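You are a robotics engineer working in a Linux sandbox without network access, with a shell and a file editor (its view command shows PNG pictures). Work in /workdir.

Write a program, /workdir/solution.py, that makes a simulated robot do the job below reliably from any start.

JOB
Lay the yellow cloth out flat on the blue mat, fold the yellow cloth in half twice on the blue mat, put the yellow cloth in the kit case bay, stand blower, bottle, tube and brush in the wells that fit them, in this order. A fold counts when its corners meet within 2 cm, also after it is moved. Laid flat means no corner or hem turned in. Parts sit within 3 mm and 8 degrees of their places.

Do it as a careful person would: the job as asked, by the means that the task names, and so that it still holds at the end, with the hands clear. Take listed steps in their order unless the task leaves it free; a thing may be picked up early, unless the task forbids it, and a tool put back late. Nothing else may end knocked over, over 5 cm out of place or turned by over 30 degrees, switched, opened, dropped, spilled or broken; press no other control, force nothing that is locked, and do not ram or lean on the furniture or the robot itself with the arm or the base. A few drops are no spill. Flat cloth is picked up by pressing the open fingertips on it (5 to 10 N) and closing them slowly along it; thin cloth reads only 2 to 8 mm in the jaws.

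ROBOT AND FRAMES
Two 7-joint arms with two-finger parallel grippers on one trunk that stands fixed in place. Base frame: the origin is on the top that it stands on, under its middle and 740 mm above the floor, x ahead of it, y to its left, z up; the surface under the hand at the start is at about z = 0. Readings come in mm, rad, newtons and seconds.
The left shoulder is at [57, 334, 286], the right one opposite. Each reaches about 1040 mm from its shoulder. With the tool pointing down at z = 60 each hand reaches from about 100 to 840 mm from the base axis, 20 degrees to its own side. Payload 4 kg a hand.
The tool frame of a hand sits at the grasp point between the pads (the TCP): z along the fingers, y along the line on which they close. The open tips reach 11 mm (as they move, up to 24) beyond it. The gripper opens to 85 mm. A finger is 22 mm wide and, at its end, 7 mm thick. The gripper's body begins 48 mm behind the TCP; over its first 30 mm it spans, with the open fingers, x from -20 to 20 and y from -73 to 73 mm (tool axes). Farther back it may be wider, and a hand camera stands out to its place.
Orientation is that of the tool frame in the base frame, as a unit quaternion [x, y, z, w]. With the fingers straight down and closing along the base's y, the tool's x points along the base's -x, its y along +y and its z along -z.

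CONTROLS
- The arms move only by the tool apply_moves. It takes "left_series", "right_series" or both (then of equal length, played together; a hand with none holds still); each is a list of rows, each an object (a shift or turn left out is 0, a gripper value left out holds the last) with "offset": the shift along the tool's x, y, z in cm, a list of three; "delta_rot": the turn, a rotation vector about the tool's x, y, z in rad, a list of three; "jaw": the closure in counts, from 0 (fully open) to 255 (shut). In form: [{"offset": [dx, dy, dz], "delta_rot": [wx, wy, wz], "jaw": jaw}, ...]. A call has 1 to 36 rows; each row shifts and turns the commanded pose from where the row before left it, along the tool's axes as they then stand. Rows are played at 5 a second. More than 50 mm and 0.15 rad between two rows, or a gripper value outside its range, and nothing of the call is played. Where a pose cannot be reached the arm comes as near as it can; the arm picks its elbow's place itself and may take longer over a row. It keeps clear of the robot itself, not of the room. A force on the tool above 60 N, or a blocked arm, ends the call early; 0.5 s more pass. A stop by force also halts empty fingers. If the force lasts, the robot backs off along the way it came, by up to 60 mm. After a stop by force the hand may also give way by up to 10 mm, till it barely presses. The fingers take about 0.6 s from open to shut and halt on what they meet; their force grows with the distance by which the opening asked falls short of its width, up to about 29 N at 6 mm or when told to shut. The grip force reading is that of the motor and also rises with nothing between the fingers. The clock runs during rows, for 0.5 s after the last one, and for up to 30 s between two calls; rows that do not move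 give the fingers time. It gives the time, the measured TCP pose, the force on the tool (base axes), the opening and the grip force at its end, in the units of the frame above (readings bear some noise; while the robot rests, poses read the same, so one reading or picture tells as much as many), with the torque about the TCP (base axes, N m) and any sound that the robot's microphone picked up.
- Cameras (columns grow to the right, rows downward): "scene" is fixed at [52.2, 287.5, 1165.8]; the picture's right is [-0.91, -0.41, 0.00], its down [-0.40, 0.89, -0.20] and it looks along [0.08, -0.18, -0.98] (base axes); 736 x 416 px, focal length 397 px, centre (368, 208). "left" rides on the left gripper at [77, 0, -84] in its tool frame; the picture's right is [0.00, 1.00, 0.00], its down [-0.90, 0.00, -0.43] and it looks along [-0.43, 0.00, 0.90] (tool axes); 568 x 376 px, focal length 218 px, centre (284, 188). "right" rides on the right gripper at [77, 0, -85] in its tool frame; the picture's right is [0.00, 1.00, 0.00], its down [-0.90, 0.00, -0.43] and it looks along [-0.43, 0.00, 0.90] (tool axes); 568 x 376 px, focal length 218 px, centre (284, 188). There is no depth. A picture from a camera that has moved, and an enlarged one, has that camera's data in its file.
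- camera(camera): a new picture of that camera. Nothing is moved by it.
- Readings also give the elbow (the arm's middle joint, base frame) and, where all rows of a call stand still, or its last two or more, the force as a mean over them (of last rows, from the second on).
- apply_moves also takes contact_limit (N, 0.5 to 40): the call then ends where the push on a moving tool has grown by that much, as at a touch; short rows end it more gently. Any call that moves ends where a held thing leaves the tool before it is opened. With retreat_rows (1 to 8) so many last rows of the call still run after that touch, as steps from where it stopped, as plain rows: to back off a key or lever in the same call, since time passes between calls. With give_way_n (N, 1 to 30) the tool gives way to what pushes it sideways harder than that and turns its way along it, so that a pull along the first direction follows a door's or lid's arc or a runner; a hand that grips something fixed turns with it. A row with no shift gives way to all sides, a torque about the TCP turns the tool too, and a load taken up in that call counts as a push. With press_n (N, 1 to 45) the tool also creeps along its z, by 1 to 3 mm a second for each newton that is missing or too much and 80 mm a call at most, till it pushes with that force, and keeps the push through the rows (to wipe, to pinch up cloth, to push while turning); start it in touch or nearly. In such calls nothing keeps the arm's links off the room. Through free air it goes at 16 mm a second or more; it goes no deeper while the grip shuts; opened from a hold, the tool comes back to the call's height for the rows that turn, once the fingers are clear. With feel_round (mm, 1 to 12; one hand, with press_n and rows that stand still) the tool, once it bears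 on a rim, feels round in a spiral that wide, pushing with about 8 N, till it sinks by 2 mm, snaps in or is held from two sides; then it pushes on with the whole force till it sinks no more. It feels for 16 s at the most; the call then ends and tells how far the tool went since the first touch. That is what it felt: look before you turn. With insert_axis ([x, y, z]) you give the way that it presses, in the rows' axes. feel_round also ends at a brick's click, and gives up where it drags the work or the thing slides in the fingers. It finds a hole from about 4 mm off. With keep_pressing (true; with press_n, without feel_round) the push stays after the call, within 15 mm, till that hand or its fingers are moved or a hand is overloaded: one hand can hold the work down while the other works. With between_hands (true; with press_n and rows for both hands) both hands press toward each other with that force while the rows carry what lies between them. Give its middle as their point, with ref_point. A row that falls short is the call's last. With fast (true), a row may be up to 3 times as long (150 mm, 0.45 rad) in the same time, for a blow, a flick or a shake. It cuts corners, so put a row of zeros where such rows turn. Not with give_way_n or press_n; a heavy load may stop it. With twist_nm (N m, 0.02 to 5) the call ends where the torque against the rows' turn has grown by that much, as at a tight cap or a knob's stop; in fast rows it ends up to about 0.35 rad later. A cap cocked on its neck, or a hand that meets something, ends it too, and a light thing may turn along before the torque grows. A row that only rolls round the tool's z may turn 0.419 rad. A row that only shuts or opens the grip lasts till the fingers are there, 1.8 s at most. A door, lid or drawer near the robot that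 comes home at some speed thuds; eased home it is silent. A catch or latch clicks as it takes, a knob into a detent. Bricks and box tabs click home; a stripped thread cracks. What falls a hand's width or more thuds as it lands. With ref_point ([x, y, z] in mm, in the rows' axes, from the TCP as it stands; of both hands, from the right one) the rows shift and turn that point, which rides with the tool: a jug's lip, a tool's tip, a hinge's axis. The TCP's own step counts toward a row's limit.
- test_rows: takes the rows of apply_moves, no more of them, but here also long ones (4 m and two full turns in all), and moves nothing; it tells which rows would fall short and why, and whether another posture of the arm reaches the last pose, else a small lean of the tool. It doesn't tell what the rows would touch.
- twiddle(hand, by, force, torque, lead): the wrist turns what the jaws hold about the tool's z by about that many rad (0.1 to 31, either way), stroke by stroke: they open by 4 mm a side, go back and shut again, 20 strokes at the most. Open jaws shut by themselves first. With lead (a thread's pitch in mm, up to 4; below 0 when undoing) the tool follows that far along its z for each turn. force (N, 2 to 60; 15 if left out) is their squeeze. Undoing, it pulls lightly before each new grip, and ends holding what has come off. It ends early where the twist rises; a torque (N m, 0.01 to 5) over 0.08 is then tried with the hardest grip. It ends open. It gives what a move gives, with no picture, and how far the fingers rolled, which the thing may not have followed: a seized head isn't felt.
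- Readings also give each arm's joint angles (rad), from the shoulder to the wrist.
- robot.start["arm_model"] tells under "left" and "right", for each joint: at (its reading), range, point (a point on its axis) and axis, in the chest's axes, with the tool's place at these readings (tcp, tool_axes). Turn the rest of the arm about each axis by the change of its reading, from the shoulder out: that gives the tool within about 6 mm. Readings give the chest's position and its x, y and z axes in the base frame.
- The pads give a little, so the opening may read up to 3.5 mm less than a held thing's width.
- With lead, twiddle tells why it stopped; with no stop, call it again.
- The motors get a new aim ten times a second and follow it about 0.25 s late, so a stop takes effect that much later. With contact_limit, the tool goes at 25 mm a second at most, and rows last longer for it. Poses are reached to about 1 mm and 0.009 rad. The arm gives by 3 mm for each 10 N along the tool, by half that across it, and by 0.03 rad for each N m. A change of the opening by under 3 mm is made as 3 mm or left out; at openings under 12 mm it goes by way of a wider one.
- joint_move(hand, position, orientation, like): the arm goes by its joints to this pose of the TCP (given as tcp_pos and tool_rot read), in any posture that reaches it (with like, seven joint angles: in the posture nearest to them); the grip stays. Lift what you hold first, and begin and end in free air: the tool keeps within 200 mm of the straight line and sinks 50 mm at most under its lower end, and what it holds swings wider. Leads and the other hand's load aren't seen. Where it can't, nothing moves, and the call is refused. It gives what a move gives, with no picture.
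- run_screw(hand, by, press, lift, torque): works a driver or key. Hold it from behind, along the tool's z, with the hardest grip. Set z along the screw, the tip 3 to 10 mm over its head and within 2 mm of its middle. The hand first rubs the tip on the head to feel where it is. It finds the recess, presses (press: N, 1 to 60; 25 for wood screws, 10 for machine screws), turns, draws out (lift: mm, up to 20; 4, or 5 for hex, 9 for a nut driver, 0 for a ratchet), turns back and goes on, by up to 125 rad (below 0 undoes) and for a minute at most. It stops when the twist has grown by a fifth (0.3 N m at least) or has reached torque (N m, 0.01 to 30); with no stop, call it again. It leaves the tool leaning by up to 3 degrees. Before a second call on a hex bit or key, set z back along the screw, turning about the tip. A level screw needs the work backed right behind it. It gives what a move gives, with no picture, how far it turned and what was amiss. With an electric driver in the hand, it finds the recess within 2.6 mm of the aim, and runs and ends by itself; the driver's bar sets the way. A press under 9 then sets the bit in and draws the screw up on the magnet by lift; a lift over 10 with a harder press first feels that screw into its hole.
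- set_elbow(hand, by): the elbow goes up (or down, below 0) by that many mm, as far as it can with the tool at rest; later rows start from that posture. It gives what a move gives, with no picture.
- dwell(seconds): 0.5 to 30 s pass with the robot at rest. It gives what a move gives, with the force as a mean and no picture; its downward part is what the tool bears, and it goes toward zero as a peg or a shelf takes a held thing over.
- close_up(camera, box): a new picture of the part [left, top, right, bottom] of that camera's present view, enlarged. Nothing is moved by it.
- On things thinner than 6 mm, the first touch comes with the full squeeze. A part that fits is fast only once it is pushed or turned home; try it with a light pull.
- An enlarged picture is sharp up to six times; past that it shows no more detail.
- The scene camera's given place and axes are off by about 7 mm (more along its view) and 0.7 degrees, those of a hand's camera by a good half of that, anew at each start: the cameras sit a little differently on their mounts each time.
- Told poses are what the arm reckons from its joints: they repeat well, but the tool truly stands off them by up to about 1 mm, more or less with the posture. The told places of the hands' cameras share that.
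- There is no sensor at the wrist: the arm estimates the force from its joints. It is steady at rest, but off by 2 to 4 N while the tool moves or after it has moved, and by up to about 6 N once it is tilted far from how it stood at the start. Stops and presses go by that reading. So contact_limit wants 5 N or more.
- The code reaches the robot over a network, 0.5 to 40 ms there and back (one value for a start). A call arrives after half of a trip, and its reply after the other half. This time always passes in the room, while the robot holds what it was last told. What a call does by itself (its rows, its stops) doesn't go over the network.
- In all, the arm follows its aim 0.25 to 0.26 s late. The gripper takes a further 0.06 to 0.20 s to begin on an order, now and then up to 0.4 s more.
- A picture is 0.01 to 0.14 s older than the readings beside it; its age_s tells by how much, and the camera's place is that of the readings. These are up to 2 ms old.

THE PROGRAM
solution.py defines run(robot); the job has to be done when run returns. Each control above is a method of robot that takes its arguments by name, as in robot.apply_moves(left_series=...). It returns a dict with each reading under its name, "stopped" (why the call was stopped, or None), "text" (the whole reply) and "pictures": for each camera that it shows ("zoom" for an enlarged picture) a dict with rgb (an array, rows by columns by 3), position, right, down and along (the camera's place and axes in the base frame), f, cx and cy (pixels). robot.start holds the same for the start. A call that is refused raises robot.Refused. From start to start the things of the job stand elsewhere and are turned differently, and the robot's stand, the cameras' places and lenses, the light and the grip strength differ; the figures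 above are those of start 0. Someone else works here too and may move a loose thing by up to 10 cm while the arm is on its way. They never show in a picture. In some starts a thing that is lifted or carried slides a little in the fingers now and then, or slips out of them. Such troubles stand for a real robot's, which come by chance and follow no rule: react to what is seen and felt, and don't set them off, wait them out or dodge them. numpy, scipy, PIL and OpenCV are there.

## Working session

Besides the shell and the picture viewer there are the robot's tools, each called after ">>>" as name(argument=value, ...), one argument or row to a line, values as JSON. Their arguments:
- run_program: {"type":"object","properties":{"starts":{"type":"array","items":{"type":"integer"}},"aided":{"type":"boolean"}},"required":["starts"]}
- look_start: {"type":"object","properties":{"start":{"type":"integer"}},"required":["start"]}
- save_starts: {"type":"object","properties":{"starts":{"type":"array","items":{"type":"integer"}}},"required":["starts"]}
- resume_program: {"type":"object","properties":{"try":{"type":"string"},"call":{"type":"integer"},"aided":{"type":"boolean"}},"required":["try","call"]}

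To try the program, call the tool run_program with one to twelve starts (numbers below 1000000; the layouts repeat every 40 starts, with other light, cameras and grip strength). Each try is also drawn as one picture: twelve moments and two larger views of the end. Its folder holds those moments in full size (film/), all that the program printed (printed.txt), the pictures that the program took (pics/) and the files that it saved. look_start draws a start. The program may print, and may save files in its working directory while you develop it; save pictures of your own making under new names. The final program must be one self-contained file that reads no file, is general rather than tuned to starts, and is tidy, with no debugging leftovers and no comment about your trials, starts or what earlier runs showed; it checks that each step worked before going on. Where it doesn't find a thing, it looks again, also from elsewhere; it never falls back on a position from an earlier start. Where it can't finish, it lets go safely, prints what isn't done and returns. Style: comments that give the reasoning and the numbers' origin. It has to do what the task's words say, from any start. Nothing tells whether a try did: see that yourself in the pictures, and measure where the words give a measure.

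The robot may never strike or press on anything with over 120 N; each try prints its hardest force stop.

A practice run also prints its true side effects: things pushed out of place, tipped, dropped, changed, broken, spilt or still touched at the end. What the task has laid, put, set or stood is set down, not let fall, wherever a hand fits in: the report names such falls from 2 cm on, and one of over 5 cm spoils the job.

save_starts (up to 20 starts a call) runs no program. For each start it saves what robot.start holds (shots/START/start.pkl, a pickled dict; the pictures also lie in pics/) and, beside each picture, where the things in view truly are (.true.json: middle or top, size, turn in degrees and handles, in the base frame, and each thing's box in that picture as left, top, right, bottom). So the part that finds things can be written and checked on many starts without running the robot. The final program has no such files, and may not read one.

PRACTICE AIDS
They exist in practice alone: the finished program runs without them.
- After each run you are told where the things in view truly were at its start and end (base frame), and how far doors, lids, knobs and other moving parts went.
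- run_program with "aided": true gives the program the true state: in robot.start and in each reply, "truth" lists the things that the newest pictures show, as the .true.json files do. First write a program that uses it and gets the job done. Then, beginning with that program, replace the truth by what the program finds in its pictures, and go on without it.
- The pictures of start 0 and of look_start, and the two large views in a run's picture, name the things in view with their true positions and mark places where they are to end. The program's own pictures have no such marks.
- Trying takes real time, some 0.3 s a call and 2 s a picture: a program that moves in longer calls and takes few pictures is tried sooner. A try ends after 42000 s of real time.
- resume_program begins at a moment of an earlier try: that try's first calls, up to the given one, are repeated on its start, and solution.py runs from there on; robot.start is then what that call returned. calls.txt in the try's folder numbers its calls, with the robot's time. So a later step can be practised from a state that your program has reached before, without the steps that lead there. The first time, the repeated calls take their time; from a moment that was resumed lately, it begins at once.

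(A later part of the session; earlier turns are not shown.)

```bash
cd /workdir && cat dev/vision.py
```

```text
# ---------------------------------------------------------------- cameras


class View:
    """A picture with its camera. mount corrects the told place (mm) and axes (rad), in the camera's axes."""

    def __init__(self, camera, picture, mount, mat_hue=None):
        self.camera, self.picture, self.mat_hue = camera, picture, mat_hue
        told = np.column_stack([picture["right"], picture["down"], picture["along"]])
        self.axes = told @ Rotation.from_rotvec(mount[3:]).as_matrix()
        self.position = picture["position"] + told @ mount[:3]
        self.f, self.centre = picture["f"], np.array([picture["cx"], picture["cy"]])
        self.size = np.array(picture["rgb"].shape[1::-1])

    def project(self, points):
        local = (np.asarray(points, float) - self.position) @ self.axes
        return self.centre + self.f * local[..., :2] / np.maximum(local[..., 2:], 1.0)

    def on_plane(self, pixels, z):
        flat = (np.asarray(pixels, float) - self.centre) / self.f
        rays = at_height(flat, 1.0) @ self.axes.T
        return (self.position + rays * (z - self.position[2]) / rays[..., 2:])[..., :2]

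    def shows(self, points):
        pixels = self.project(points)
        return np.all((pixels > 1) & (pixels < self.size - 1), axis=-1)

    def clear_of_hand(self, points, gap=0.28):
        """Whether the fingers leave these points in sight. As slopes off the camera's axis, their
        tips begin 0.11 to 0.16 below it, and fully open they stand 0.28 to either side."""
        slopes = (self.project(points) - self.centre) / self.f
        return (slopes[..., 1] < 0.09) | (np.abs(slopes[..., 0]) < gap) & (slopes[..., 1] < 0.65)

    def sample(self, layer, points):
        """A layer's values at a 2-D array of points in the room; 0 outside the picture."""
        pixels = (self.project(points) - 0.5).astype(np.float32)
        return cv2.remap(layer.astype(np.float32), pixels[..., 0], pixels[..., 1], cv2.INTER_LINEAR)

    @cached_property
    def rgb(self):
        return cv2.GaussianBlur(self.picture["rgb"].astype(np.float32), (0, 0), 0.6)

    @cached_property
    def whiteness(self):
        """The weakest channel: high on white and pale grey alone, low on all colours and on black."""
        return self.rgb.min(axis=2)

    @cached_property
    def hsv(self):
        return cv2.split(cv2.cvtColor(self.rgb / 255, cv2.COLOR_RGB2HSV))

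    @cached_property
    def blue(self):
        hue, saturation, value = self.hsv
        return (hue > 190) & (hue < 250) & (saturation > 0.27) & (value > 0.07)

    @cached_property
    def colours(self):
        """Masks by hue, which holds under any light. The mat's own brightness parts pale from dark,
        and the bottle's cap is 8 degrees of hue off the mat."""
        hue, saturation, value = self.hsv
        lit, mat = value > 0.07, self.blue & (hue < (self.mat_hue or 215) + 5)
        level = np.median(value[mat]) if mat.sum() > 2000 else 0.55
        blue = self.blue & (value > 0.3 * level)
        return {"blue": blue,
                "cap": blue & ~mat,
                "yellow": (hue > 35) & (hue < 80) & (saturation > 0.33) & lit,
                "deep yellow": (hue > 35) & (hue < 70) & (saturation > 0.53) & lit,  # leaves out cardboard
                "red": ((hue > 335) | (hue < 11)) & (saturation > 0.45) & lit,
                "orange": (hue > 5) & (hue < 34) & (saturation > 0.5) & lit,
                "green": (hue > 110) & (hue < 185) & (saturation > 0.4) & lit,
                "pale": (saturation < 0.27) & (value > 0.45 * level),
                "dark": ~blue & (value < 0.7 * level) & ((saturation < 0.45) | (value < 0.15))}


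class Eyes:
    """Takes pictures, and keeps each camera's correction."""

    def __init__(self, robot, arms):
        self.robot, self.arms = robot, arms
        self.mounts = {hand: np.zeros(6) for hand in HANDS}
        self.first = robot.start["pictures"]
        self.first_pose = {hand: arms.pose(hand) for hand in HANDS}
        self.mat_hues = {}

    def view(self, camera, picture):
        return View(camera, picture, self.mounts[camera], self.mat_hues.get(camera))

    def expected(self, camera):
        """The camera's present geometry, without a new picture: a hand's camera rides with the tool."""
        picture = dict(self.first[camera])
        then, now = self.first_pose[camera], self.arms.pose(camera)
        turn = now.axes @ then.axes.T
        picture.update({axis: turn @ picture[axis] for axis in ("right", "down", "along")},
                       position=now.pos + turn @ (picture["position"] - then.pos))
        return self.view(camera, picture)

    def look(self, camera, points=None):
        """A new picture; with points, enlarged to what it takes to show them."""
        if points is not None:
            whole = self.expected(camera)
            pixels = whole.project(np.reshape(points, (-1, 3)))
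            low, high = (np.clip(bound, 0, whole.size) for bound in (pixels.min(axis=0), pixels.max(axis=0)))
            share = max(np.max((high - low) / whole.size), 1 / 6)  # no more detail past six times
            if share < 0.9:
                half = share * whole.size / 2
                middle = np.clip((low + high) / 2, half, whole.size - half)
                box = [int(round(edge)) for edge in (*(middle - half), *(middle + half))]
                return self.view(camera, self.robot.close_up(camera=camera, box=box)["pictures"]["zoom"])
        view = self.view(camera, self.robot.camera(camera=camera)["pictures"][camera])
        if camera not in self.mat_hues and view.blue.mean() > 0.1:
            view.mat_hue = self.mat_hues[camera] = float(np.median(view.hsv[0][view.blue]))
        return view


def grid(low, high, pitch):
    """Points over a rectangle of the table, as rows along x by columns along y."""
    return np.stack(np.meshgrid(*(np.arange(a, b, pitch) for a, b in zip(low, high)), indexing="ij"), axis=-1)


def box_round(centre, half, low, high):
    """The eight corners of an upright box."""
    return np.array([at_height(centre[:2] + np.array(signs) * half, z)
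                     for signs in itertools.product((-1, 1), repeat=2) for z in (low, high)])


# ---------------------------------------------------------------- the kit case and the mat

# Measured in rectified close-ups, from the case's middle, with x pointing from the wells to the bay.
CASE_HALF = np.array([148.0, 115.0])
CASE_TOP, CASE_FLOOR = 28.0, 4.0
STRIP_MIDDLE, STRIP_HALF = np.array([-112.0, 0.0]), np.array([32.0, 111.0])
BAY_MIDDLE, BAY_HALF = np.array([32.0, 0.0]), np.array([110.0, 109.0])
RIM_Z = 26.7  # the foot of a well's chamfer, which is the edge that shows
WELLS = {"blower": (-80.0, 20.2), "bottle": (-14.5, 15.7), "tube": (39.0, 11.7), "brush": (85.0, 8.7)}  # y, radius


@dataclass(frozen=True, eq=False)
class Case:
    centre: np.ndarray
    turn: float

    @property
    def axes(self):
        return np.array([heading(self.turn), heading(self.turn + 90)])

    def place(self, local):
        return self.centre + np.asarray(local) @ self.axes

    def local(self, xy):
        return (np.asarray(xy)[..., :2] - self.centre) @ self.axes.T

    def well(self, name):
        return self.place([STRIP_MIDDLE[0], WELLS[name][0]])

    def outline(self):
        return self.place(CASE_HALF * [[1, 1], [-1, 1], [-1, -1], [1, -1]])

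    def strip_box(self, margin=25.0):
        return at_height(self.place(STRIP_MIDDLE + (STRIP_HALF + margin) * [[1, 1], [-1, 1], [-1, -1], [1, -1]]),
                         CASE_TOP)


def match_case(view, turns=range(-60, 61, 4)):
    """The case, to a few mm, by matching its pale strip with the four dark wells; and the match (0 to 1)."""
    pitch, reach = 3.0, 135.0
    points = grid((-60, -400), (660, 720), pitch)
    plan = view.sample(view.whiteness, at_height(points, CASE_TOP))
    best = (None, 0.0)
    for turn in turns:
        local = Case(np.zeros(2), turn).local(grid((-reach, -reach), (reach + 1, reach + 1), pitch))
        pale = np.all(np.abs(local) < STRIP_HALF, axis=-1)
        for y, radius in WELLS.values():
            pale &= np.linalg.norm(local - [0, y], axis=-1) > radius
        used = np.all(np.abs(local) < STRIP_HALF + [25, 5], axis=-1).astype(np.float32)
        pattern = used * (pale - pale.sum() / used.sum()).astype(np.float32)
        total, squares, product = (cv2.matchTemplate(image, kernel, cv2.TM_CCORR)
                                   for image, kernel in ((plan, used), (plan ** 2, used), (plan, pattern)))
        spread = np.maximum(squares - total ** 2 / used.sum(), 100.0 * used.sum())  # a floor of 10 grey levels
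        scores = product / np.sqrt(spread * np.sum(pattern ** 2))
        peak = np.unravel_index(np.argmax(scores), scores.shape)
        if scores[peak] > best[1]:
            best = (Case(points[peak] + reach - STRIP_MIDDLE[0] * heading(turn), turn), float(scores[peak]))
    return best


def measure_well(view, guess, radius):
    """The middle of an empty well near guess, from its rim; None if most of the rim doesn't show."""
    rays = heading(np.arange(0, 360, 7.5)).T
    centre = np.array(guess, float)
    for play in (8.0, 3.5):
        radii = np.arange(radius + play, radius - play, -0.1)
        points = at_height(centre + rays[:, None] * radii[:, None], RIM_Z)
        profiles = ndimage.gaussian_filter1d(view.sample(view.whiteness, points), 3, axis=1)
        level = np.percentile(profiles[:, 0], 75)
        rim = []
        for ray, profile, seen in zip(rays, profiles, view.shows(points).all(axis=1)):
            # Coming from the pale top, the rim is the steepest place of the first clear fall.
            fallen = np.flatnonzero(profile < 0.75 * profile[0])
            if seen and profile[0] > 0.7 * level and len(fallen):
                near = slice(max(fallen[0] - 10, 0), fallen[0] + 10)
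                rim.append(centre + ray * radii[near][np.argmin(np.gradient(profile)[near])])
        if len(rim) < len(rays) / 2:
            return None
        fit = least_squares(lambda c: np.linalg.norm(rim - c[:2], axis=1) - c[2], [*centre, radius],
                            loss="cauchy", f_scale=0.3)
        centre = fit.x[:2]
    round_enough = np.sum(np.abs(fit.fun) < 0.7) > 0.6 * len(rays) and abs(fit.x[2] - radius) < 1.2 + 0.04 * radius
    return centre if round_enough else None


def measure_wells(view, case, names=WELLS):
    found = {name: measure_well(view, case.well(name), WELLS[name][1]) for name in names}
    return {name: centre for name, centre in found.items() if centre is not None}


def fit_case(case, wells):
    """The case moved onto the measured wells; one well alone leaves its turn as it was."""
    def misfit(x):
        trial = Case(x[:2], x[2])
        return np.concatenate([trial.well(name) - centre for name, centre in wells.items()]
                              + [[0.05 * (x[2] - case.turn)]])
    x = least_squares(misfit, [*case.centre, case.turn]).x
    return Case(x[:2], x[2])


def mat_border(view, axis):
    """Points where the blue ends at the mat's white border: its far edge (axis 0) or right edge (axis 1)."""
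    out, across = (np.arange(300.0, 800.0, 0.5), np.arange(-300.0, 200.0, 20.0)) if axis == 0 else \
                  (np.arange(-150.0, -650.0, -0.5), np.arange(150.0, 470.0, 15.0))
    points = np.stack(np.meshgrid(out, across), axis=-1)[..., ::1 - 2 * axis]
    blue, white = (view.sample(layer, at_height(points, 0)) for layer in (view.colours["blue"], view.whiteness))
    seen, border = view.shows(at_height(points, 0)), []
    for line in range(len(across)):
        # The mat's edge has 15 mm of blue before it and something brighter right behind it.
        solid = np.flatnonzero(ndimage.minimum_filter1d(blue[line], 30, origin=14) > 0.5)
        if len(solid) and solid[-1] + 14 < len(out) and seen[line, solid[-1] + 14]:
            near = slice(solid[-1] - 8, solid[-1] + 14)
            low, high = white[line, near].min(), white[line, near].max()
            if high > 1.4 * low:
                border.append(points[line, near][np.argmax(white[line, near] > (low + high) / 2)])
    return np.reshape(border, (-1, 2))


def calibrate(eyes, views, case):
    """Corrects the cameras so that all views agree on the wells and on the mat's two free edges.
    Returns the case and the mat's far x and right y."""
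    # The stated errors of place (mm) and axes (rad) hold back what the views don't settle.
    doubt = np.array([4.0] * 3 + [0.007] * 3)
    borders = [[mat_border(view, axis) for axis in (0, 1)] for view in views]
    edges = []
    for axis in (0, 1):
        # Things that stand before an edge give stray points; the edge is where most points agree.
        places = np.concatenate([pair[axis][:, axis] for pair in borders])
        backing = np.sum(np.abs(places[:, None] - places) < 6, axis=1)
        if backing.max(initial=0) < 8:
            raise Trouble("the edges of the blue mat weren't found")
        edges.append(places[np.argmax(backing)])
    sightings = []
    for view, pair in zip(views, borders):
        rough, match = match_case(view, [case.turn + more for more in (-2, 0, 2)])
        wells = measure_wells(view, rough) if match > 0.5 else {}
        pair = [pair[axis][np.abs(pair[axis][:, axis] - edges[axis]) < 14] for axis in (0, 1)]
        sightings.append((view, list(wells), view.project(at_height(np.reshape(list(wells.values()), (-1, 2)), RIM_Z)),
                          [view.project(at_height(border, 0)) for border in pair]))
    for hand in HANDS:
        if not any(view.camera == hand and len(names) >= 3 for view, names, _, _ in sightings):
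            raise Trouble(f"the {hand} camera didn't find the wells")

    def misfit(x):
        mounts, trial = dict(zip(HANDS, x[:12].reshape(2, 6) * doubt)), Case(x[12:14], x[14])
        normals, errors = Case(np.zeros(2), x[17]).axes, [x[:12]]
        for old, names, wells, borders in sightings:
            view = View(old.camera, old.picture, mounts[old.camera])
            # Weighted so that a well counts as 0.7 mm off (the arm's own error), a whole edge as 1 mm.
            truly = np.reshape([trial.well(name) for name in names], (-1, 2))
            errors.append((view.on_plane(wells, RIM_Z) - truly).ravel() / 0.7)
            errors += [(view.on_plane(borders[axis], 0) @ normals[axis] - x[15 + axis]) / 3.0 for axis in (0, 1)]
        return np.concatenate(errors)

    start = np.concatenate([np.zeros(12), case.centre, [case.turn], edges, [0.0]])
    x = least_squares(misfit, least_squares(misfit, start).x, loss="cauchy", f_scale=1.5).x
    eyes.mounts = dict(zip(HANDS, x[:12].reshape(2, 6) * doubt))
    return Case(x[12:14], x[14]), x[15], x[16]


# ---------------------------------------------------------------- blower, bottle, tube and brush

# Each is a stack of cones, measured in side views: (lower z, radius, upper z, radius, colour).
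SHAPES = {
    "blower": [(0, 19, 24, 19, "red"), (24, 19, 33, 23, "red"), (33, 23, 46, 25, "red"), (46, 25, 58, 22.5, "red"),
               (58, 22.5, 68, 17, "red"), (68, 17, 75, 7, "red"), (75, 6, 84, 4.5, "dark"), (84, 3, 116, 1.8, "dark")],
    "bottle": [(0, 15, 57, 15, "pale"), (57, 15, 60, 12.5, "pale"), (60, 9, 80, 9, "cap")],
    "tube": [(0, 11, 66, 11, "green"), (66, 12, 80, 12, "pale")],
    "brush": [(0, 8, 46, 8, "orange"), (46, 6.5, 54, 6.5, "pale"), (54, 5.5, 66, 6.5, "dark"), (66, 6.5, 74, 4, "dark")],
}
RING = heading(np.arange(0, 360, 15)).T


@dataclass(frozen=True, eq=False)
class Thing:
    name: str
    foot: np.ndarray
    axis: np.ndarray

    @property
    def height(self):
        return SHAPES[self.name][-1][2]

    @property
    def radius(self):
        return max(cone[1] for cone in SHAPES[self.name])

    @property
    def upright(self):
        return self.axis[2] > np.cos(np.radians(20))

    def point(self, height):
        return self.foot + height * self.axis

    @cached_property
    def rims(self):
        """Points round the lower and upper end of each of its cones."""
        across = unit(np.cross(self.axis, [0.6, 0.48, 0.64]))  # any direction off its axis will do
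        ring = RING @ [across, np.cross(self.axis, across)]
        return np.array([np.vstack([self.point(z0) + r0 * ring, self.point(z1) + r1 * ring])
                         for z0, r0, z1, r1, _ in SHAPES[self.name]])

    @cached_property
    def balls(self):
        """Balls that fill it, and points on its rims."""
        heights = np.arange(4.0, self.height, 8.0)
        profile = np.reshape([cone[:4] for cone in SHAPES[self.name]], (-1, 2)).T
        radii = np.minimum(np.interp(heights, *profile), np.minimum(heights, self.height - heights))
        rims = self.rims[:, ::3].reshape(-1, 3)
        return np.vstack([self.foot + heights[:, None] * self.axis, rims]), np.append(radii, np.zeros(len(rims)))

    def box(self, margin):
        middle = self.point(self.height / 2)
        half = self.radius + margin + np.abs(self.axis[:2]) * self.height / 2
        return box_round(middle, half, self.foot[2] - 10, self.point(self.height)[2] + 10)


def standing(name, xy, z=0.0):
    return Thing(name, at_height(xy, z), UP)


def lying(name, middle, pointing):
    """A thing on its side. The blower's bulb lifts its axis: 6 mm over the 46 from its foot."""
    slope = 6 / 46 if name == "blower" else 0.0
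    axis = unit(at_height(heading(pointing), slope))
    return Thing(name, at_height(middle - 40 * axis[:2], SHAPES[name][0][1]), axis)


def agreement(view, thing, around_too=("dark",)):
    """How well the thing, drawn into the view, covers its colours and no more: up to 1. Some colours
    may be found around it too: fingers and shadows are dark, and the wells' strip is pale."""
    cones, outlines = SHAPES[thing.name], view.project(thing.rims) - 0.5
    eye = (view.position - thing.foot) @ thing.axis
    far_first = sorted(range(len(cones)), key=lambda i: -abs((cones[i][0] + cones[i][2]) / 2 - eye))
    rim = int(np.clip(3.0 * view.f / np.linalg.norm(thing.point(40) - view.position), 2, 12))  # 3 mm
    low = np.maximum(outlines.min(axis=(0, 1)).astype(int) - rim, 0)
    high = np.minimum(outlines.max(axis=(0, 1)).astype(int) + rim + 2, view.size)
    if np.any(high - low < 2 * rim + 2):
        return 0.0
    drawn = np.zeros((high - low)[::-1], np.uint8)
    colours = list(dict.fromkeys(cone[4] for cone in cones))
    for i in far_first:
        hull = cv2.convexHull(np.round((outlines[i] - low) * 16).astype(np.int32))
        cv2.fillConvexPoly(drawn, hull, 1 + colours.index(cones[i][4]), shift=4)
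    window = np.s_[low[1]:high[1], low[0]:high[0]]
    score = 0.0
    for label, colour in enumerate(colours, 1):
        mask, part = view.colours[colour][window], drawn == label
        around = (cv2.dilate(part.astype(np.uint8), np.ones((2 * rim + 1,) * 2, np.uint8)) > 0) & (drawn == 0)
        spill = mask[around].mean() if around.any() and colour not in around_too else 0.0
        if colour == "green" and np.sum(mask & part) > 0.15 * part.sum():  # the tube wears a white label
            mask = mask | view.colours["pale"][window]
        score += np.sum(mask & part) - spill * part.sum()
    area = cv2.contourArea(cv2.convexHull(outlines.reshape(-1, 2).astype(np.float32)))
    return score / max(np.count_nonzero(drawn), 0.7 * area, 1.0)


def refine(views, make, start, steps, rounds=5, result=None, around_too=("dark",)):
    """Climbs from start, with steps that halve each round, to the x whose thing make(x) the views
    agree with best. Returns that thing, or result(x), and the agreement."""
    def score(x):
        thing = make(x)
        return sum(agreement(view, thing, around_too) for view in views) / len(views)
    x, best = np.array(start, float), score(np.array(start, float))
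    for halving in range(rounds):
        moves = np.vstack([np.diag(steps), -np.diag(steps)]) / 2 ** halving
        for _ in range(8):
            scores = [score(x + move) for move in moves]
            if max(scores) <= best:
                break
            x, best = x + moves[np.argmax(scores)], max(scores)
    return (result or make)(x), best


def candidates(view, name, low, high):
    """Places inside the rectangle at which the view has a patch of the thing's telling colours."""
    marks = {"blower": [("red", 42)], "bottle": [("pale", 35), ("cap", 72)],
             "tube": [("green", 30), ("pale", 76)], "brush": [("orange", 28)]}[name]
    places = []
    for colour, z in marks:
        inside = np.zeros(view.size[::-1], np.uint8)
        rectangle = grid(low, np.add(high, 1), 20.0).reshape(-1, 2)
        seen = rectangle[view.shows(at_height(rectangle, z))]
        if len(seen) < 3:
            continue
        cv2.fillConvexPoly(inside, cv2.convexHull(view.project(at_height(seen, z)).astype(np.int32)), 1)
        _, _, stats, middles = cv2.connectedComponentsWithStats(view.colours[colour] * inside)
        spots = view.on_plane(middles[1:] + 0.5, z)
        depth = (at_height(spots, z) - view.position) @ view.axes[:, 2]
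        areas = stats[1:, cv2.CC_STAT_AREA] * (depth / view.f) ** 2  # mm2
        places += [spots[i] for i in np.argsort(-areas) if 40 < areas[i] < 9000][:4]
    return places


def find_thing(views, name, low, high):
    """The thing, standing or fallen, inside the rectangle, and how well the two best views agree with it."""
    def rated(thing):
        scores = sorted(agreement(view, thing) for view in views if view.shows(thing.point(40)))
        return (float(np.mean(scores[-2:])) if scores else 0.0), thing

    def best_of(trials, make, steps):
        results = []
        for x in sorted(trials, key=lambda x: -rated(make(x))[0])[:3]:
            showing = [view for view in views if view.shows(make(x).point(40))]
            if showing:
                results.append(rated(refine(showing, make, x, steps, rounds=4)[0]))
        return max(results, key=lambda result: result[0], default=(0.0, None))

    places = [place for view in views for place in candidates(view, name, low, high)]
    score, thing = best_of(places, lambda x: standing(name, x), [6.0, 6.0])
    if score < 0.7:
        trials = [(*place, pointing) for place in places for pointing in range(0, 360, 45)]
        fallen = best_of(trials, lambda x: lying(name, x[:2], x[2]), [10.0, 10.0, 20.0])
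        if fallen[0] > score + 0.05:
            score, thing = fallen
    return thing, score
```

```bash
cd /workdir && for s in 0 1 2 3; do echo "== $s"; L=runs/047_start$s/log.txt; n=$(grep -nE "STAGE|CLOTH FAILED" $L | tail -1 | cut -d: -f1); sed -n "$n,\$p" $L | grep -vE "look o|unwind" | tr -d "'" | sed 's/PRINT Trying again/T/' | cut -c1-170 | head -42; done
```

```text
== 0
#505 838s PRINT CLOTH FAILED the cloth didnt come to lie as it should
#517 842s locate {blower: ([400,-280,0], True, 0.93, err[-0.0,-1.6,0.0]), bottle: ([479,-279,0], True, 0.74, err[0.0,-0.8,0.0]), tube: ([302,-279,0], True, 0.9, err[-0.6,
#523 849s pick blower right -30 30 [1.3,0.4,0.0] 0.95 err[1.3,-1.2,0.0]
#525 854s grip 44.9 7.6
#530 870s well blower [0.6,0.0] true [0.8,-0.3]
#531 870s hold 0.79 0.77 true err[0.6,-1.1,0.9]tilt1
#533 872s above err[0.8,-1.3,0.0]tilt1
#534 874s entered [0.3,0.3,19.9] [-1,0,0]
#535 876s seated [-0.2,1.0,5.3] [-1,-1,2]
#537 879s stands blower [-1.0,0.6,0.0] 0.94 err[-0.2,-0.6,0.0]
#542 885s pick bottle right -60 14 [0.8,0.2,0.0] 0.83 err[0.8,-0.6,0.0]
#544 889s grip 29.9 27.5
#548 908s OFF right True [0.1,-2.1,-4.3] [0.0,-0.0]
#549 908s well bottle [-0.0,0.6] true [0.5,0.4]
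#550 908s hold 0.84 0.87 true err[-0.3,-0.7,-0.3]
#552 910s above err[0.5,-0.1,-1.0]
#553 911s entered [0.1,-0.4,19.9] [0,1,-1]
#554 913s seated [-0.2,-0.3,3.8] [-1,2,1]
#556 916s stands bottle [0.5,-0.8,0.0] 0.92 err[0.0,-0.9,0.0]
#561 922s pick tube right -60 14 [1.5,0.4,0.0] 0.94 err[0.9,-1.2,0.0]
#563 926s grip 22.9 28.4
#568 945s well tube [-0.1,-0.3] true [0.3,0.0]
#569 945s hold 0.77 0.77 true err[-0.1,-1.0,0.2]
#571 947s above err[0.3,-2.0,-1.0]
#572 949s entered [-0.4,0.3,19.1] [-2,1,-1]
#573 950s seated [-0.6,0.5,4.3] [-2,2,3]
#575 954s stands tube [7.5,-6.5,0.0] 0.96 err[7.8,-8.5,0.0]
#575 954s T: the tube doesnt stand in its well
#584 963s locate {tube: ([225,236,0], True, 0.26, err[-7.9,-164.8,-4.0]), brush: ([335,-327,0], True, 0.76, err[-0.1,-1.6,0.0])}
#592 968s locate {tube: ([363,504,11], False, 0.52, err[89.8,101.1,-33.0]), brush: ([335,-327,0], True, 0.77, err[0.0,-1.6,0.0])}
#592 968s T: no way was found to move the tube
#601 973s locate {tube: ([226,236,0], True, 0.25, err[-7.1,-165.2,-4.0]), brush: ([335,-327,0], True, 0.75, err[0.1,-1.8,0.0])}
#608 975s locate {tube: ([363,503,11], False, 0.53, err[90.0,102.0,-33.0]), brush: ([335,-327,0], True, 0.77, err[-0.1,-2.3,0.0])}
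#608 975s T: no way was found to move the tube
#617 980s locate {tube: ([224,236,0], True, 0.25, err[-9.1,-165.3,-4.0]), brush: ([335,-327,0], True, 0.75, err[-0.2,-2.0,0.0])}
#623 982s locate {tube: ([363,505,11], False, 0.53, err[90.3,102.6,-33.0]), brush: ([336,-326,0], True, 0.78, err[0.5,-1.5,0.0])}
#623 982s T: no way was found to move the tube
#632 987s locate {tube: ([225,236,0], True, 0.24, err[-7.9,-164.8,-4.0]), brush: ([335,-327,0], True, 0.75, err[-0.1,-1.8,0.0])}
#638 990s locate {tube: ([366,505,11], False, 0.52, err[92.6,102.7,-33.0]), brush: ([336,-327,0], True, 0.77, err[0.6,-2.4,0.0])}
#638 990s T: no way was found to move the tube
#647 994s locate {tube: ([225,236,0], True, 0.25, err[-7.8,-164.8,-4.0]), brush: ([335,-327,0], True, 0.75, err[0.1,-1.5,0.0])}
#653 996s locate {tube: ([305,502,11], False, 0.57, err[111.8,102.4,-33.0]), brush: ([336,-327,0], True, 0.78, err[0.8,-2.3,0.0])}
== 1
#413 644s PRINT CLOTH FAILED the cloth didnt come to lie as it should
#425 647s locate {blower: ([448,-276,0], True, 0.93, err[-1.0,-1.2,0.0]), bottle: ([287,-276,0], True, 0.76, err[-0.8,0.3,0.0]), tube: ([363,-270,0], True, 0.8, err[-0.5,
#430 650s pick blower right -60 30 [0.6,0.8,0.0] 0.97 err[-0.5,-0.4,0.0]
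#432 654s grip 44.8 7.0
#437 670s well blower [0.1,0.5] true [0.4,0.0]
#438 670s hold 0.75 0.6 true err[1.7,-1.5,3.5]tilt5
#438 670s HOLD CHANGED [4.2,6.0,2.0] 0.81 err[0.8,0.1,-2.6]tilt5
#440 672s above err[0.4,1.0,-4.0]tilt5
#441 674s entered [0.2,-0.6,20.7] [1,2,2]
#442 675s seated [0.1,-0.7,19.9] [2,1,-1]
#444 678s stands blower [-0.4,-0.4,0.0] 0.95 err[0.1,-0.3,0.0]
#451 687s pick bottle right -30 14 [-0.2,0.0,0.0] 0.94 err[-1.0,0.3,0.0]
#453 690s grip 29.5 19.1
#458 709s well bottle [0.1,1.3] true [0.7,1.4]
#459 709s hold 0.82 0.85 true err[0.4,-0.6,-0.1]
#461 711s above err[0.7,-1.1,-1.0]
#463 732s    ! [the right tool went since the first touch: [1.5, -6.2, 0.0]]
#463 732s OFF right True [1.6,-6.3,-18.7] [-0.7,-0.8]
#463 732s entered [2.0,-6.2,3.9] [5,4,8]
#464 732s seated [1.6,-6.1,3.8] [4,2,10]
#465 736s OFF right True [-4.7,-2.3,-8.3] [0.2,0.7]
#466 736s stands bottle [1.5,-5.6,0.0] 0.93 err[0.2,-0.7,0.0]
#466 736s T: the bottle doesnt stand in its well
#477 745s locate {bottle: ([263,188,15], False, 0.54, err[12.5,-117.0,-29.0]), tube: ([363,-270,0], True, 0.77, err[-0.5,0.1,0.0]), brush: ([336,-324,0], True, 0.6, err[-
#477 745s T: no way was found to move the bottle
#488 749s locate {bottle: ([262,188,15], False, 0.53, err[12.9,-116.4,-29.0]), tube: ([363,-270,0], True, 0.78, err[-0.4,0.2,0.0]), brush: ([336,-324,0], True, 0.61, err[
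#488 749s T: no way was found to move the bottle
#499 753s locate {bottle: ([263,186,15], False, 0.53, err[14.3,-118.3,-29.0]), tube: ([363,-270,0], True, 0.79, err[-0.4,0.1,0.0]), brush: ([336,-324,0], True, 0.61, err[
#499 753s T: no way was found to move the bottle
#510 757s locate {bottle: ([263,189,15], False, 0.53, err[12.3,-116.3,-29.0]), tube: ([363,-270,0], True, 0.78, err[-0.3,0.3,0.0]), brush: ([336,-324,0], True, 0.62, err[
#510 757s T: no way was found to move the bottle
#521 761s locate {bottle: ([246,236,15], False, 0.53, err[-3.1,-68.4,-29.0]), tube: ([363,-270,0], True, 0.79, err[-0.4,0.4,0.0]), brush: ([336,-324,0], True, 0.62, err[-
#521 761s T: no way was found to move the bottle
#532 766s locate {bottle: ([262,187,15], False, 0.53, err[12.9,-117.5,-29.0]), tube: ([363,-270,0], True, 0.79, err[-0.4,0.3,0.0]), brush: ([336,-324,0], True, 0.62, err[
#532 766s Traceback (most recent call last):
  File "solution.py", line 2281, in run
    try: f(r);end=ok
         ~^^^
  File "solution.py", line 2325, in run
    for n in WELLS: p.stand(n)
                    ~~~~~~~^^^
  File "solution.py", line 2193, in stand
== 2
#504 858s PRINT CLOTH FAILED the cloth didnt come to lie as it should
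#518 872s locate {blower: ([336,-326,0], True, 0.94, err[0.1,-0.2,0.0]), bottle: ([412,-384,0], True, 0.6, err[0.4,0.0,0.0]), tube: ([415,-310,0], True, 0.85, err[0.4,0.7
#524 878s pick blower right -90 30 [0.0,0.2,0.0] 0.96 err[0.1,-0.1,0.0]
#526 884s grip 44.0 10.9
#531 900s well blower [-0.0,-0.1] true [0.2,0.6]
#532 900s hold 0.78 0.76 true err[0.0,0.1,0.3]
#534 902s above err[-0.8,0.6,-1.0]
#535 904s entered [-0.1,-0.1,20.6] [0,-2,1]
#536 905s seated [-0.1,0.6,4.4] [-2,-1,4]
#538 908s stands blower [0.0,0.1,0.0] 0.95 err[0.2,-0.3,0.0]
#545 921s pick bottle right -60 14 [-0.8,0.2,0.0] 0.86 err[-0.4,0.2,0.0]
#547 925s grip 29.2 32.0
#550 937s OFF right True [3.1,-0.6,8.6] [-0.3,0.0]
#553 946s well bottle [0.0,7.1] true [0.1,1.7]
#554 946s hold 0.88 0.63 true err[-1.6,2.3,13.1]tilt1
#554 946s HOLD CHANGED [6.8,15.9,-2.0] 0.95 err[1.0,-2.2,-2.4]tilt1
#554 946s T: the bottle has turned in the grip
#557 958s hold 0.95 0.83 true err[1.2,-1.9,-2.6]tilt5
#557 958s HOLD CHANGED [-1.8,2.0,-2.0] 0.94 err[1.7,-2.9,-4.7]tilt5
#561 964s stands bottle [-1.6,7.2,0.0] 0.58 err[0.4,0.9,-1.0]tilt3
#561 964s PRINT While letting go: the bottle doesnt stand where it was set down
#573 972s locate {bottle: ([302,-175,0], True, 0.58, err[0.2,1.0,-1.0]tilt3), tube: ([416,-311,0], True, 0.93, err[0.8,0.5,0.0]), brush: ([256,-327,0], True, 0.81, err[-0
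#579 978s pick bottle right -60 14 [0.4,-0.6,0.0] 0.71 err[0.6,0.4,-1.0]tilt3
#581 983s grip 29.2 31.8
#586 998s well bottle [0.1,-0.2] true [0.2,1.6]
#587 998s hold 0.78 0.76 true err[-0.1,0.3,3.7]tilt4
#589 1000s above err[0.2,0.1,2.0]tilt5
#590 1002s entered [-0.4,0.8,19.9] [-1,0,0]
#591 1004s seated [-0.4,0.7,8.0] [0,0,1]
#593 1007s stands bottle [0.0,-0.6,0.0] 0.94 err[-0.8,0.4,0.0]
#599 1017s OFF left True [-1.6,-0.4,-4.4] [0.3,-0.1]
#600 1017s pick tube right -60 14 [-0.8,0.6,0.0] 0.95 err[0.0,1.1,0.0]
#602 1021s grip 21.8 31.7
#607 1041s well tube [0.2,-0.2] true [0.3,1.4]
#608 1041s hold 0.89 0.93 true err[-0.7,0.8,0.1]
#610 1043s above err[-0.7,1.4,-1.0]
#611 1044s entered [0.0,-0.7,20.2] [1,-2,1]
#612 1046s seated [-0.0,-1.2,3.9] [1,-2,4]
#614 1050s stands tube [2.0,-8.4,0.0] 0.96 err[1.3,-7.0,0.0]
#614 1050s T: the tube doesnt stand in its well
#623 1058s locate {tube: ([77,4,0], True, 0.1, err[-107.2,-351.4,-4.0]), brush: ([256,-327,0], True, 0.8, err[-0.3,-0.0,0.0])}
#632 1067s locate {tube: ([179,195,0], True, 0.3, err[-5.0,-160.1,-4.0]), brush: ([256,-327,0], True, 0.87, err[0.1,-0.2,0.0])}
== 3
#464 771s PRINT CLOTH FAILED the cloth didnt come to lie as it should
#476 777s locate {blower: ([354,-275,0], True, 0.94, err[0.8,0.5,0.0]), bottle: ([482,-325,0], True, 0.71, err[0.8,-0.0,0.0]), tube: ([252,-304,0], True, 0.86, err[0.5,0.
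#482 784s pick blower right -45 30 [-1.1,0.9,0.0] 0.97 err[-0.3,1.5,0.0]
#484 790s grip 44.0 12.4
#489 806s well blower [0.1,0.3] true [0.6,1.3]
#490 806s hold 0.8 0.78 true err[-0.3,-0.8,-0.2]
#492 808s above err[-0.4,0.3,-1.0]
#493 810s entered [0.4,-0.5,21.5] [-1,-2,4]
#494 812s seated [1.0,-0.2,3.4] [0,-2,5]
#496 815s stands blower [0.0,-0.2,0.0] 0.96 err[-0.4,0.1,0.0]
#503 825s pick bottle right -60 14 [-0.9,0.9,0.0] 0.95 err[-0.2,0.9,0.0]
#505 830s grip 30.0 40.0
#511 850s well bottle [-0.3,1.1] true [0.4,2.4]
#512 850s hold 0.8 0.85 true err[-1.2,1.1,-0.4]
#514 852s above err[-1.6,1.9,-1.0]
#516 858s    ! [the right tool went since the first touch: [0.1, -0.7, -19.4], stopped in row 5 (right hand): it sank and bears again, or is held from two sides; the comm
#516 858s entered [-0.0,-0.2,4.1] [0,0,2]
#517 858s seated [-0.1,-0.3,4.0] [0,-1,4]
#519 862s stands bottle [1.1,-0.2,0.0] 0.93 err[0.5,0.7,0.0]
#525 871s pick tube right -300 14 [-1.5,-0.8,0.0] 0.96 err[-1.0,0.2,0.0]
#527 876s grip 22.0 41.3
#533 898s well tube [0.6,0.9] true [-0.0,2.3]
#534 898s hold 0.84 0.82 true err[-1.0,-0.1,-1.4]
#536 900s above err[-0.0,-0.7,-2.0]
#538 907s    ! [the right tool went since the first touch: [-1.0, -1.6, -20.7], stopped in row 5 (right hand): it sank and bears again, or is held from two sides; the com
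#538 907s entered [-0.8,-1.0,3.0] [1,-1,1]
#539 907s seated [-1.3,-0.7,3.1] [1,-1,1]
#541 911s stands tube [3.8,-6.0,0.0] 0.94 err[4.7,-5.7,0.0]
#541 911s T: the tube doesnt stand in its well
#550 920s locate {tube: (None, None, 0.0, None), brush: ([433,-276,0], True, 0.8, err[0.8,0.6,0.0])}
#558 925s locate {tube: ([297,449,0], True, 0.09, err[63.9,47.1,-4.0]), brush: ([432,-276,0], True, 0.79, err[0.4,0.7,0.0])}
#564 928s locate {tube: ([462,463,0], True, 0.14, err[228.8,60.7,-4.0]), brush: ([432,-277,0], True, 0.82, err[0.1,0.0,0.0])}
#571 931s locate {tube: ([568,485,11], False, 0.42, err[306.7,110.9,-33.0]), brush: ([431,-277,0], True, 0.9, err[-0.8,0.1,0.0])}
#571 931s Traceback (most recent call last):
  File "solution.py", line 2187, in stand
    self.insert()
    ~~~~~~~~~~~^^
  File "solution.py", line 2175, in insert
    raise Trouble(f"the {name} doesnt stand in its well")
<run_path>.Trouble: the tube doesnt stand in its well

During handling of the above exception, another exception occurred:
```

```bash
cd /workdir && ls runs/047_start0 | head -30; ls runs/047_start0/pics | tail -150 | head -20; cat mont.py; grep -nE "stands (tube|brush|bottle|blower) " runs/047_start*/log.txt | awk -F'[/: ]' '{print $2,$5,$7,$8,$9,$10,$11}' | awk '{k=$1; n[k]++; if(n[k]>4) print}' | column -c 200 | head -40
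```

```text
calls.txt
film
film.png
hold056.jpg
hold068.jpg
hold081.jpg
hold093.jpg
hold531.jpg
hold550.jpg
hold569.jpg
log.txt
o00.pkl
o00.png
o01.pkl
o01.png
o02.pkl
o02.png
o03.pkl
o03.png
o04.pkl
o04.png
o05.pkl
o05.png
o06.pkl
o06.png
o07.pkl
o07.png
o08.pkl
o08.png
o09.pkl
560_zoom.json
560_zoom.png
566_zoom.json
566_zoom.png
569_right.json
569_right.png
573_zoom.json
573_zoom.png
574_right.json
574_right.png
576_scene.json
576_scene.png
580_zoom.json
580_zoom.png
585_zoom.json
585_zoom.png
588_zoom.json
588_zoom.png
592_zoom.json
592_zoom.png
#!/usr/bin/env python3
import sys,cv2,numpy as np,os
# usage: mont.py out cols width files...
out,cols,w=sys.argv[1],int(sys.argv[2]),int(sys.argv[3])
ims=[]
for f in sys.argv[4:]:
    im=cv2.imread(f)
    if im is None: continue
    im=cv2.resize(im,(w,int(im.shape[0]*w/im.shape[1])),interpolation=cv2.INTER_AREA if w<im.shape[1] else cv2.INTER_CUBIC)
    cv2.putText(im,os.path.basename(f)[:-4],(3,14),0,0.5,(255,255,255),1)
    ims.append(im)
h=max(i.shape[0] for i in ims)
ims=[np.pad(i,((0,h-i.shape[0]),(0,0),(0,0))) for i in ims]
while len(ims)%cols: ims.append(np.zeros_like(ims[0]))
cv2.imwrite(out,np.vstack([np.hstack(ims[i:i+cols]) for i in range(0,len(ims),cols)]))bash: column: command not found
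```

```bash
cd /workdir && grep -nE "well |seated|entered|stands" runs/047_start{4,5,6,7,8,9,10,12}/log.txt | awk -F: '{print $1 $3}' | sed 's/runs.047_start//; s/.log.txt//' | awk '/well/{f=1} {if(f)print; if($4=="stands")f=0}' | grep -E "seated|stands" | paste - - | cut -c1-150; head -3 runs/047_start0/calls.txt; grep -nE "^ *(53[5-9]|57[3-7])" runs/047_start0/calls.txt | cut -c1-140
```

```text
4#646 938s seated [0.3,-0.4,3.5] [-2,0,0]	4#648 942s stands blower [0.1,0.0,0.0] 0.96 err[0.5,0.8,0.0]
4#666 980s seated [-0.4,-0.8,3.6] [-2,-1,2]	4#668 983s stands bottle [0.8,-0.4,0.0] 0.92 err[0.9,0.3,0.0]
4#685 1017s seated [-0.9,0.2,22.1] [-1,0,0]	4#687 1020s stands tube [0.0,-1.1,0.0] 0.75 err[0.6,0.6,0.0]
4#706 1060s seated [-0.5,0.5,3.8] [-2,-1,2]	4#708 1064s stands brush [0.2,-0.8,0.0] 0.81 err[1.5,0.1,0.0]
5#58 53s stands blower [1.0,-1.0,0.0] 0.96 err[1.0,1.3,0.0]	5#70 67s stands bottle [0.8,0.4,0.0] 0.62 err[-0.2,1.7,0.0]
5#83 90s stands brush [1.9,0.4,0.0] 0.8 err[0.9,0.7,0.0]	5#520 859s seated [0.3,-1.4,5.3] [-1,0,2]
5#522 862s stands blower [-0.1,-0.2,0.0] 0.94 err[-0.2,1.3,0.0]	5#539 896s seated [0.0,-0.7,21.8] [-3,2,0]
5#541 900s stands bottle [1.2,-1.0,0.0] 0.88 err[0.4,1.2,0.0]	5#561 940s seated [0.5,-0.8,3.5] [-2,-1,5]
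5#563 944s stands tube [1.1,-0.2,0.0] 0.77 err[-0.1,1.5,0.0]	5#582 998s seated [-0.3,-6.1,3.8] [1,-1,11]
5#584 1002s stands brush [0.6,-5.9,0.0] 0.81 err[0.0,1.5,0.0]	6#61 57s stands blower [0.8,-0.8,0.0] 0.96 err[0.8,-1.2,0.0]
6#73 73s stands bottle [1.4,0.2,0.0] 0.8 err[1.4,-0.2,0.0]	6#86 94s stands tube [0.9,0.6,0.0] 0.91 err[0.9,0.1,0.0]
6#529 846s seated [-0.6,-0.6,5.3] [0,1,2]	6#531 850s stands blower [0.0,-0.5,0.0] 0.95 err[1.6,-0.3,0.0]
6#550 887s seated [-1.2,-0.7,3.6] [-1,1,4]	6#552 890s stands bottle [0.0,-0.8,0.0] 0.79 err[0.7,-0.3,0.0]
6#570 925s seated [-0.5,-0.3,22.1] [-2,2,1]	6#572 928s stands tube [-1.2,0.0,0.0] 0.8 err[0.7,0.3,0.0]
6#590 965s seated [-0.5,0.5,3.5] [-1,0,3]	6#592 969s stands brush [0.6,0.2,0.0] 0.8 err[1.8,-0.5,0.0]
7#57 48s stands bottle [1.2,0.2,0.0] 0.92 err[0.2,1.6,0.0]	7#70 68s stands brush [0.2,0.2,0.0] 0.85 err[1.2,1.6,0.0]
7#83 91s stands tube [-0.5,-0.1,0.0] 0.95 err[1.5,2.3,0.0]	7#475 769s stands blower [0.2,-0.9,0.0] 0.94 err[2.2,0.5,0.0]
7#492 796s seated [1.1,-0.5,5.2] [0,0,2]	7#494 799s stands blower [0.5,0.1,0.0] 0.97 err[-0.2,1.2,0.0]
7#512 835s seated [-0.3,-1.1,4.0] [-1,0,1]	7#514 838s stands bottle [0.5,0.2,0.0] 0.94 err[-0.2,2.1,0.0]
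7#535 880s seated [0.1,-1.5,3.7] [-1,-1,2]	7#537 884s stands tube [-4.2,-4.0,0.0] 0.91 err[-4.7,-1.4,0.0]
8#61 61s stands blower [1.1,0.0,0.0] 0.98 err[1.1,-0.6,0.0]	8#73 77s stands brush [1.5,0.6,0.0] 0.78 err[1.5,0.0,0.0]
8#86 97s stands tube [0.0,0.0,0.0] 0.95 err[2.0,0.4,0.0]	8#98 116s stands bottle [1.0,0.5,0.0] 0.91 err[1.0,-0.1,0.0]
8#457 675s seated [0.5,0.0,4.5] [0,0,3]	8#459 678s stands blower [0.9,0.5,0.0] 0.95 err[1.7,-0.1,0.0]
8#479 735s seated [1.4,-6.1,3.8] [5,0,9]	8#481 739s stands bottle [2.8,-6.0,0.0] 0.94 err[1.5,-0.2,0.0]
9#61 63s stands blower [-0.6,-1.4,0.0] 0.97 err[0.4,-0.1,0.0]	9#73 78s stands tube [0.1,0.5,0.0] 0.95 err[0.1,0.8,0.0]
9#85 93s stands brush [-0.1,0.0,0.0] 0.84 err[0.9,0.3,0.0]	9#471 726s seated [0.1,-0.2,4.7] [-3,-2,3]
9#473 730s stands blower [0.0,-0.1,0.0] 0.96 err[-0.0,-0.3,0.0]	9#493 789s seated [1.1,-4.7,4.3] [3,0,7]
9#495 793s stands bottle [2.0,-5.0,0.0] 0.93 err[0.9,-0.0,0.0]	10#59 53s stands brush [0.8,-0.9,0.0] 0.8 err[0.8,-0.3,0.0]
10#71 69s stands bottle [1.5,0.1,0.0] 0.94 err[1.5,-0.3,0.0]	10#83 87s stands tube [1.0,0.6,0.0] 0.94 err[1.0,0.2,0.0]
10#520 849s stands blower [-0.5,-0.6,0.0] 0.95 err[0.5,-1.1,0.0]	10#546 892s stands blower [1.5,1.1,0.0] 0.97 err[1.5,0.7,0.0]
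10#590 950s stands blower [1.5,0.9,0.0] 0.97 err[1.5,0.4,0.0]	10#631 1001s stands blower [0.6,1.0,0.0] 0.96 err[0.6,0.5,0.0]
10#672 1052s stands blower [-1.4,0.4,0.0] 0.92 err[0.6,-0.1,-1.0]tilt2	10#703 1087s seated [0.5,0.2,20.3] [0,-1,-3]
10#705 1090s stands blower [0.0,-1.0,0.0] 0.96 err[1.2,-0.2,0.0]	10#724 1135s stands bottle [0.5,2.2,0.0] 0.92 err[1.5,-0.2,0.0]
10#754 1175s seated [-0.7,-1.1,3.9] [0,1,3]	10#756 1178s stands bottle [0.0,-0.5,0.0] 0.93 err[0.5,-0.3,0.0]
10#773 1212s seated [0.4,-1.1,3.2] [-1,1,1]	10#775 1216s stands tube [0.0,-0.5,0.0] 0.78 err[0.3,0.2,0.0]
10#793 1255s seated [-1.7,0.5,3.8] [1,-1,2]	10#795 1258s stands brush [-0.8,-0.2,0.0] 0.8 err[1.1,-0.5,0.0]
12#61 64s stands bottle [0.8,-0.1,0.0] 0.93 err[0.8,-0.3,0.0]	12#74 84s stands brush [1.5,0.0,0.0] 0.85 err[0.5,0.8,0.0]
12#530 885s seated [3.4,3.6,13.5] [0,0,0]	12#532 888s stands blower [3.5,2.9,0.0] 0.43 err[-1.2,-4.8,-15.0]tilt12
1 3.9 s joint_move
2 3.9 s test_rows
3 6.2 s apply_moves
535:535 875.5 s apply_moves
536:536 879.3 s apply_moves
537:537 879.3 s close_up
538:538 879.4 s test_rows
539:539 879.4 s test_rows
573:573 950.2 s apply_moves
574:574 953.6 s apply_moves
575:575 953.6 s close_up
576:576 956.5 s apply_moves
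577:577 958.0 s apply_moves
```

```bash
cd /workdir && for s in 10 12 7; do echo "== $s"; L=runs/047_start$s/log.txt; n=$(grep -nE "STAGE|CLOTH FAILED" $L | tail -1 | cut -d: -f1); sed -n "$n,\$p" $L | grep -vE "look o|unwind|locate" | tr -d "'" | sed 's/PRINT Trying again/T/' | cut -c1-140 | head -$((s==10?34:16)); done; for s in 0 2 3 4; do ls runs/047_start$s/pics | tail -1; done
```

```text
== 10
#495 820s PRINT CLOTH FAILED the cloth didnt come to lie as it should
#512 835s pick blower left -15 30 [0.0,-1.3,0.0] 0.97 err[-0.1,-0.1,0.0]
#514 840s grip 45.1 6.8
#517 845s hold 0.72 0.71 true err[0.6,-0.2,0.1]
#520 849s stands blower [-0.5,-0.6,0.0] 0.95 err[0.5,-1.1,0.0]
#525 854s pick blower right -60 30 [0.6,1.1,0.0] 0.94 err[1.1,0.0,0.0]
#527 858s grip 44.4 6.1
#540 877s T: the blowers well wasnt found
#543 888s hold 0.76 0.78 true err[0.4,-1.2,0.8]
#546 892s stands blower [1.5,1.1,0.0] 0.97 err[1.5,0.7,0.0]
#568 911s pick blower right -60 30 [0.4,0.0,0.0] 0.96 err[1.6,0.7,0.0]
#570 915s grip 44.4 5.7
#584 935s T: the blowers well wasnt found
#587 945s hold 0.77 0.78 true err[0.1,-0.1,0.8]
#590 950s stands blower [1.5,0.9,0.0] 0.97 err[1.5,0.4,0.0]
#609 961s pick blower right -60 30 [0.6,0.0,0.0] 0.97 err[1.6,0.6,0.0]
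#611 966s grip 44.9 5.6
#625 986s T: the blowers well wasnt found
#628 996s hold 0.77 0.77 true err[0.0,-0.9,0.3]
#631 1001s stands blower [0.6,1.0,0.0] 0.96 err[0.6,0.5,0.0]
#650 1012s pick blower right -60 30 [0.4,-0.2,0.0] 0.96 err[0.4,0.3,0.0]
#652 1016s grip 44.4 5.6
#666 1036s T: the blowers well wasnt found
#669 1047s hold 0.77 0.72 true err[-1.3,2.6,2.7]tilt12
#672 1052s stands blower [-1.4,0.4,0.0] 0.92 err[0.6,-0.1,-1.0]tilt2
#676 1060s OFF left True [1.7,-0.3,-4.0] [0.1,-0.5]
#691 1064s pick blower right -60 30 [0.2,-0.6,0.0] 0.92 err[0.8,-0.1,-1.0]tilt2
#693 1068s grip 44.4 6.3
#698 1082s well blower [-0.2,0.4] true [1.2,0.8]
#699 1082s hold 0.83 0.83 true err[0.7,-0.9,-1.0]tilt1
#701 1084s above err[0.2,-0.2,-2.0]tilt1
#702 1086s entered [0.9,-0.1,21.3] [0,-2,2]
#703 1087s seated [0.5,0.2,20.3] [0,-1,-3]
#705 1090s stands blower [0.0,-1.0,0.0] 0.96 err[1.2,-0.2,0.0]
== 12
#496 843s PRINT CLOTH FAILED the cloth didnt come to lie as it should
#513 850s pick blower right -60 30 [0.2,-0.4,0.0] 0.97 err[1.2,0.6,0.0]
#515 854s grip 45.2 7.3
#519 871s OFF right True [-1.2,-0.3,4.6] [-0.2,-0.3]
#524 875s well blower [0.2,-0.2] true [1.3,0.3]
#525 875s hold 0.8 0.73 true err[0.3,-1.0,-0.2]tilt1
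#527 877s above err[0.3,-0.7,-1.0]tilt1
#529 884s    ! [the right tool went since the first touch: [3.2, 2.1, -5.7], stopped in row 5 (right hand): it sank and bears again, or is h
#529 884s entered [2.5,2.6,17.6] [-1,1,1]
#530 885s seated [3.4,3.6,13.5] [0,0,0]
#532 888s stands blower [3.5,2.9,0.0] 0.43 err[-1.2,-4.8,-15.0]tilt12
#532 888s T: the blower doesnt stand in its well
#536 895s OFF right True [0.2,2.1,4.2] [0.2,0.2]
#574 905s Traceback (most recent call last):
  File "solution.py", line 2187, in stand
    self.insert()
== 7
#451 746s PRINT CLOTH FAILED the cloth didnt come to lie as it should
#467 755s pick blower left 15 30 [1.5,-0.4,0.0] 0.97 err[1.6,0.3,0.0]
#469 760s grip 44.8 8.7
#472 765s hold 0.77 0.75 true err[2.9,1.1,1.0]
#475 769s stands blower [0.2,-0.9,0.0] 0.94 err[2.2,0.5,0.0]
#480 773s pick blower right -60 30 [-1.9,1.7,0.0] 0.94 err[0.4,2.2,0.0]
#482 777s grip 45.2 8.5
#487 790s well blower [0.1,0.1] true [0.3,2.1]
#488 790s hold 0.72 0.66 true err[-1.2,0.6,1.1]
#490 792s above err[-1.7,0.1,-1.0]
#491 794s entered [0.2,-0.1,21.3] [-1,2,0]
#492 796s seated [1.1,-0.5,5.2] [0,0,2]
#494 799s stands blower [0.5,0.1,0.0] 0.97 err[-0.2,1.2,0.0]
#499 804s pick bottle right -45 14 [-0.8,1.7,0.0] 0.92 err[-0.2,1.8,0.0]
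#501 808s grip 30.0 26.3
#506 827s well bottle [-0.1,1.3] true [0.3,3.4]
712_zoom.png
691_zoom.png
617_zoom.png
754_zoom.png
```

```bash
cd /workdir && cat > dev/picof.py <<'E'
import sys,glob,os,re
def pic_of(run,call):
    """the picture file taken by this call"""
    L=[l.split() for l in open(f'/workdir/runs/{run}/calls.txt')]
    t=float(L[call-1][1])
    import json
    best=None
    for f in sorted(glob.glob(f'/workdir/runs/{run}/pics/*.json')):
        yield f
E
cat runs/047_start0/pics/573_zoom.json | head -c 700; echo; awk '$4!="test_rows"{n++} $1==575||$1==556||$1==537{print $0,n}' runs/047_start0/calls.txt; ls runs/047_start0/pics | tr '\n' ' ' | sed 's/[0-9]*_[a-z]*.json//g' | tail -c 900
```

```text
{"position": [281.4, 300.6, 206.5], "right": [0.8648, 0.5022, 0.0001], "down": [0.5006, -0.8621, -0.0783], "along": [-0.0392, 0.0678, -0.9969], "f": 710.9, "cx": 483.1, "cy": 140.7, "age_s": 0.042}
537 879.3 s close_up 458
556 916.4 s close_up 474
575 953.6 s close_up 490
.png  599_zoom.png  604_zoom.png  607_zoom.png  611_zoom.png  612_zoom.png  614_scene.png  618_zoom.png  623_left.png  624_right.png  625_zoom.png  626_zoom.png  627_zoom.png  631_left.png  632_right.png  633_zoom.png  634_zoom.png  635_zoom.png  640_left.png  641_right.png  642_zoom.png  643_zoom.png  644_zoom.png  647_left.png  648_right.png  649_zoom.png  650_zoom.png  651_zoom.png  656_left.png  657_right.png  658_zoom.png  659_zoom.png  660_zoom.png  663_left.png  664_right.png  665_zoom.png  666_zoom.png  671_left.png  672_right.png  673_zoom.png  674_zoom.png  675_zoom.png  678_left.png  679_right.png  680_zoom.png  681_zoom.png  686_left.png  687_right.png  688_zoom.png  689_zoom.png  690_zoom.png  693_left.png  694_right.png  695_zoom.png  696_zoom.png  702_left.png  703_right.png  704_zoom.png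  705_zoom.png  706_zoom.png  709_left.png  710_right.png  711_zoom.png  712_zoom.png 
```

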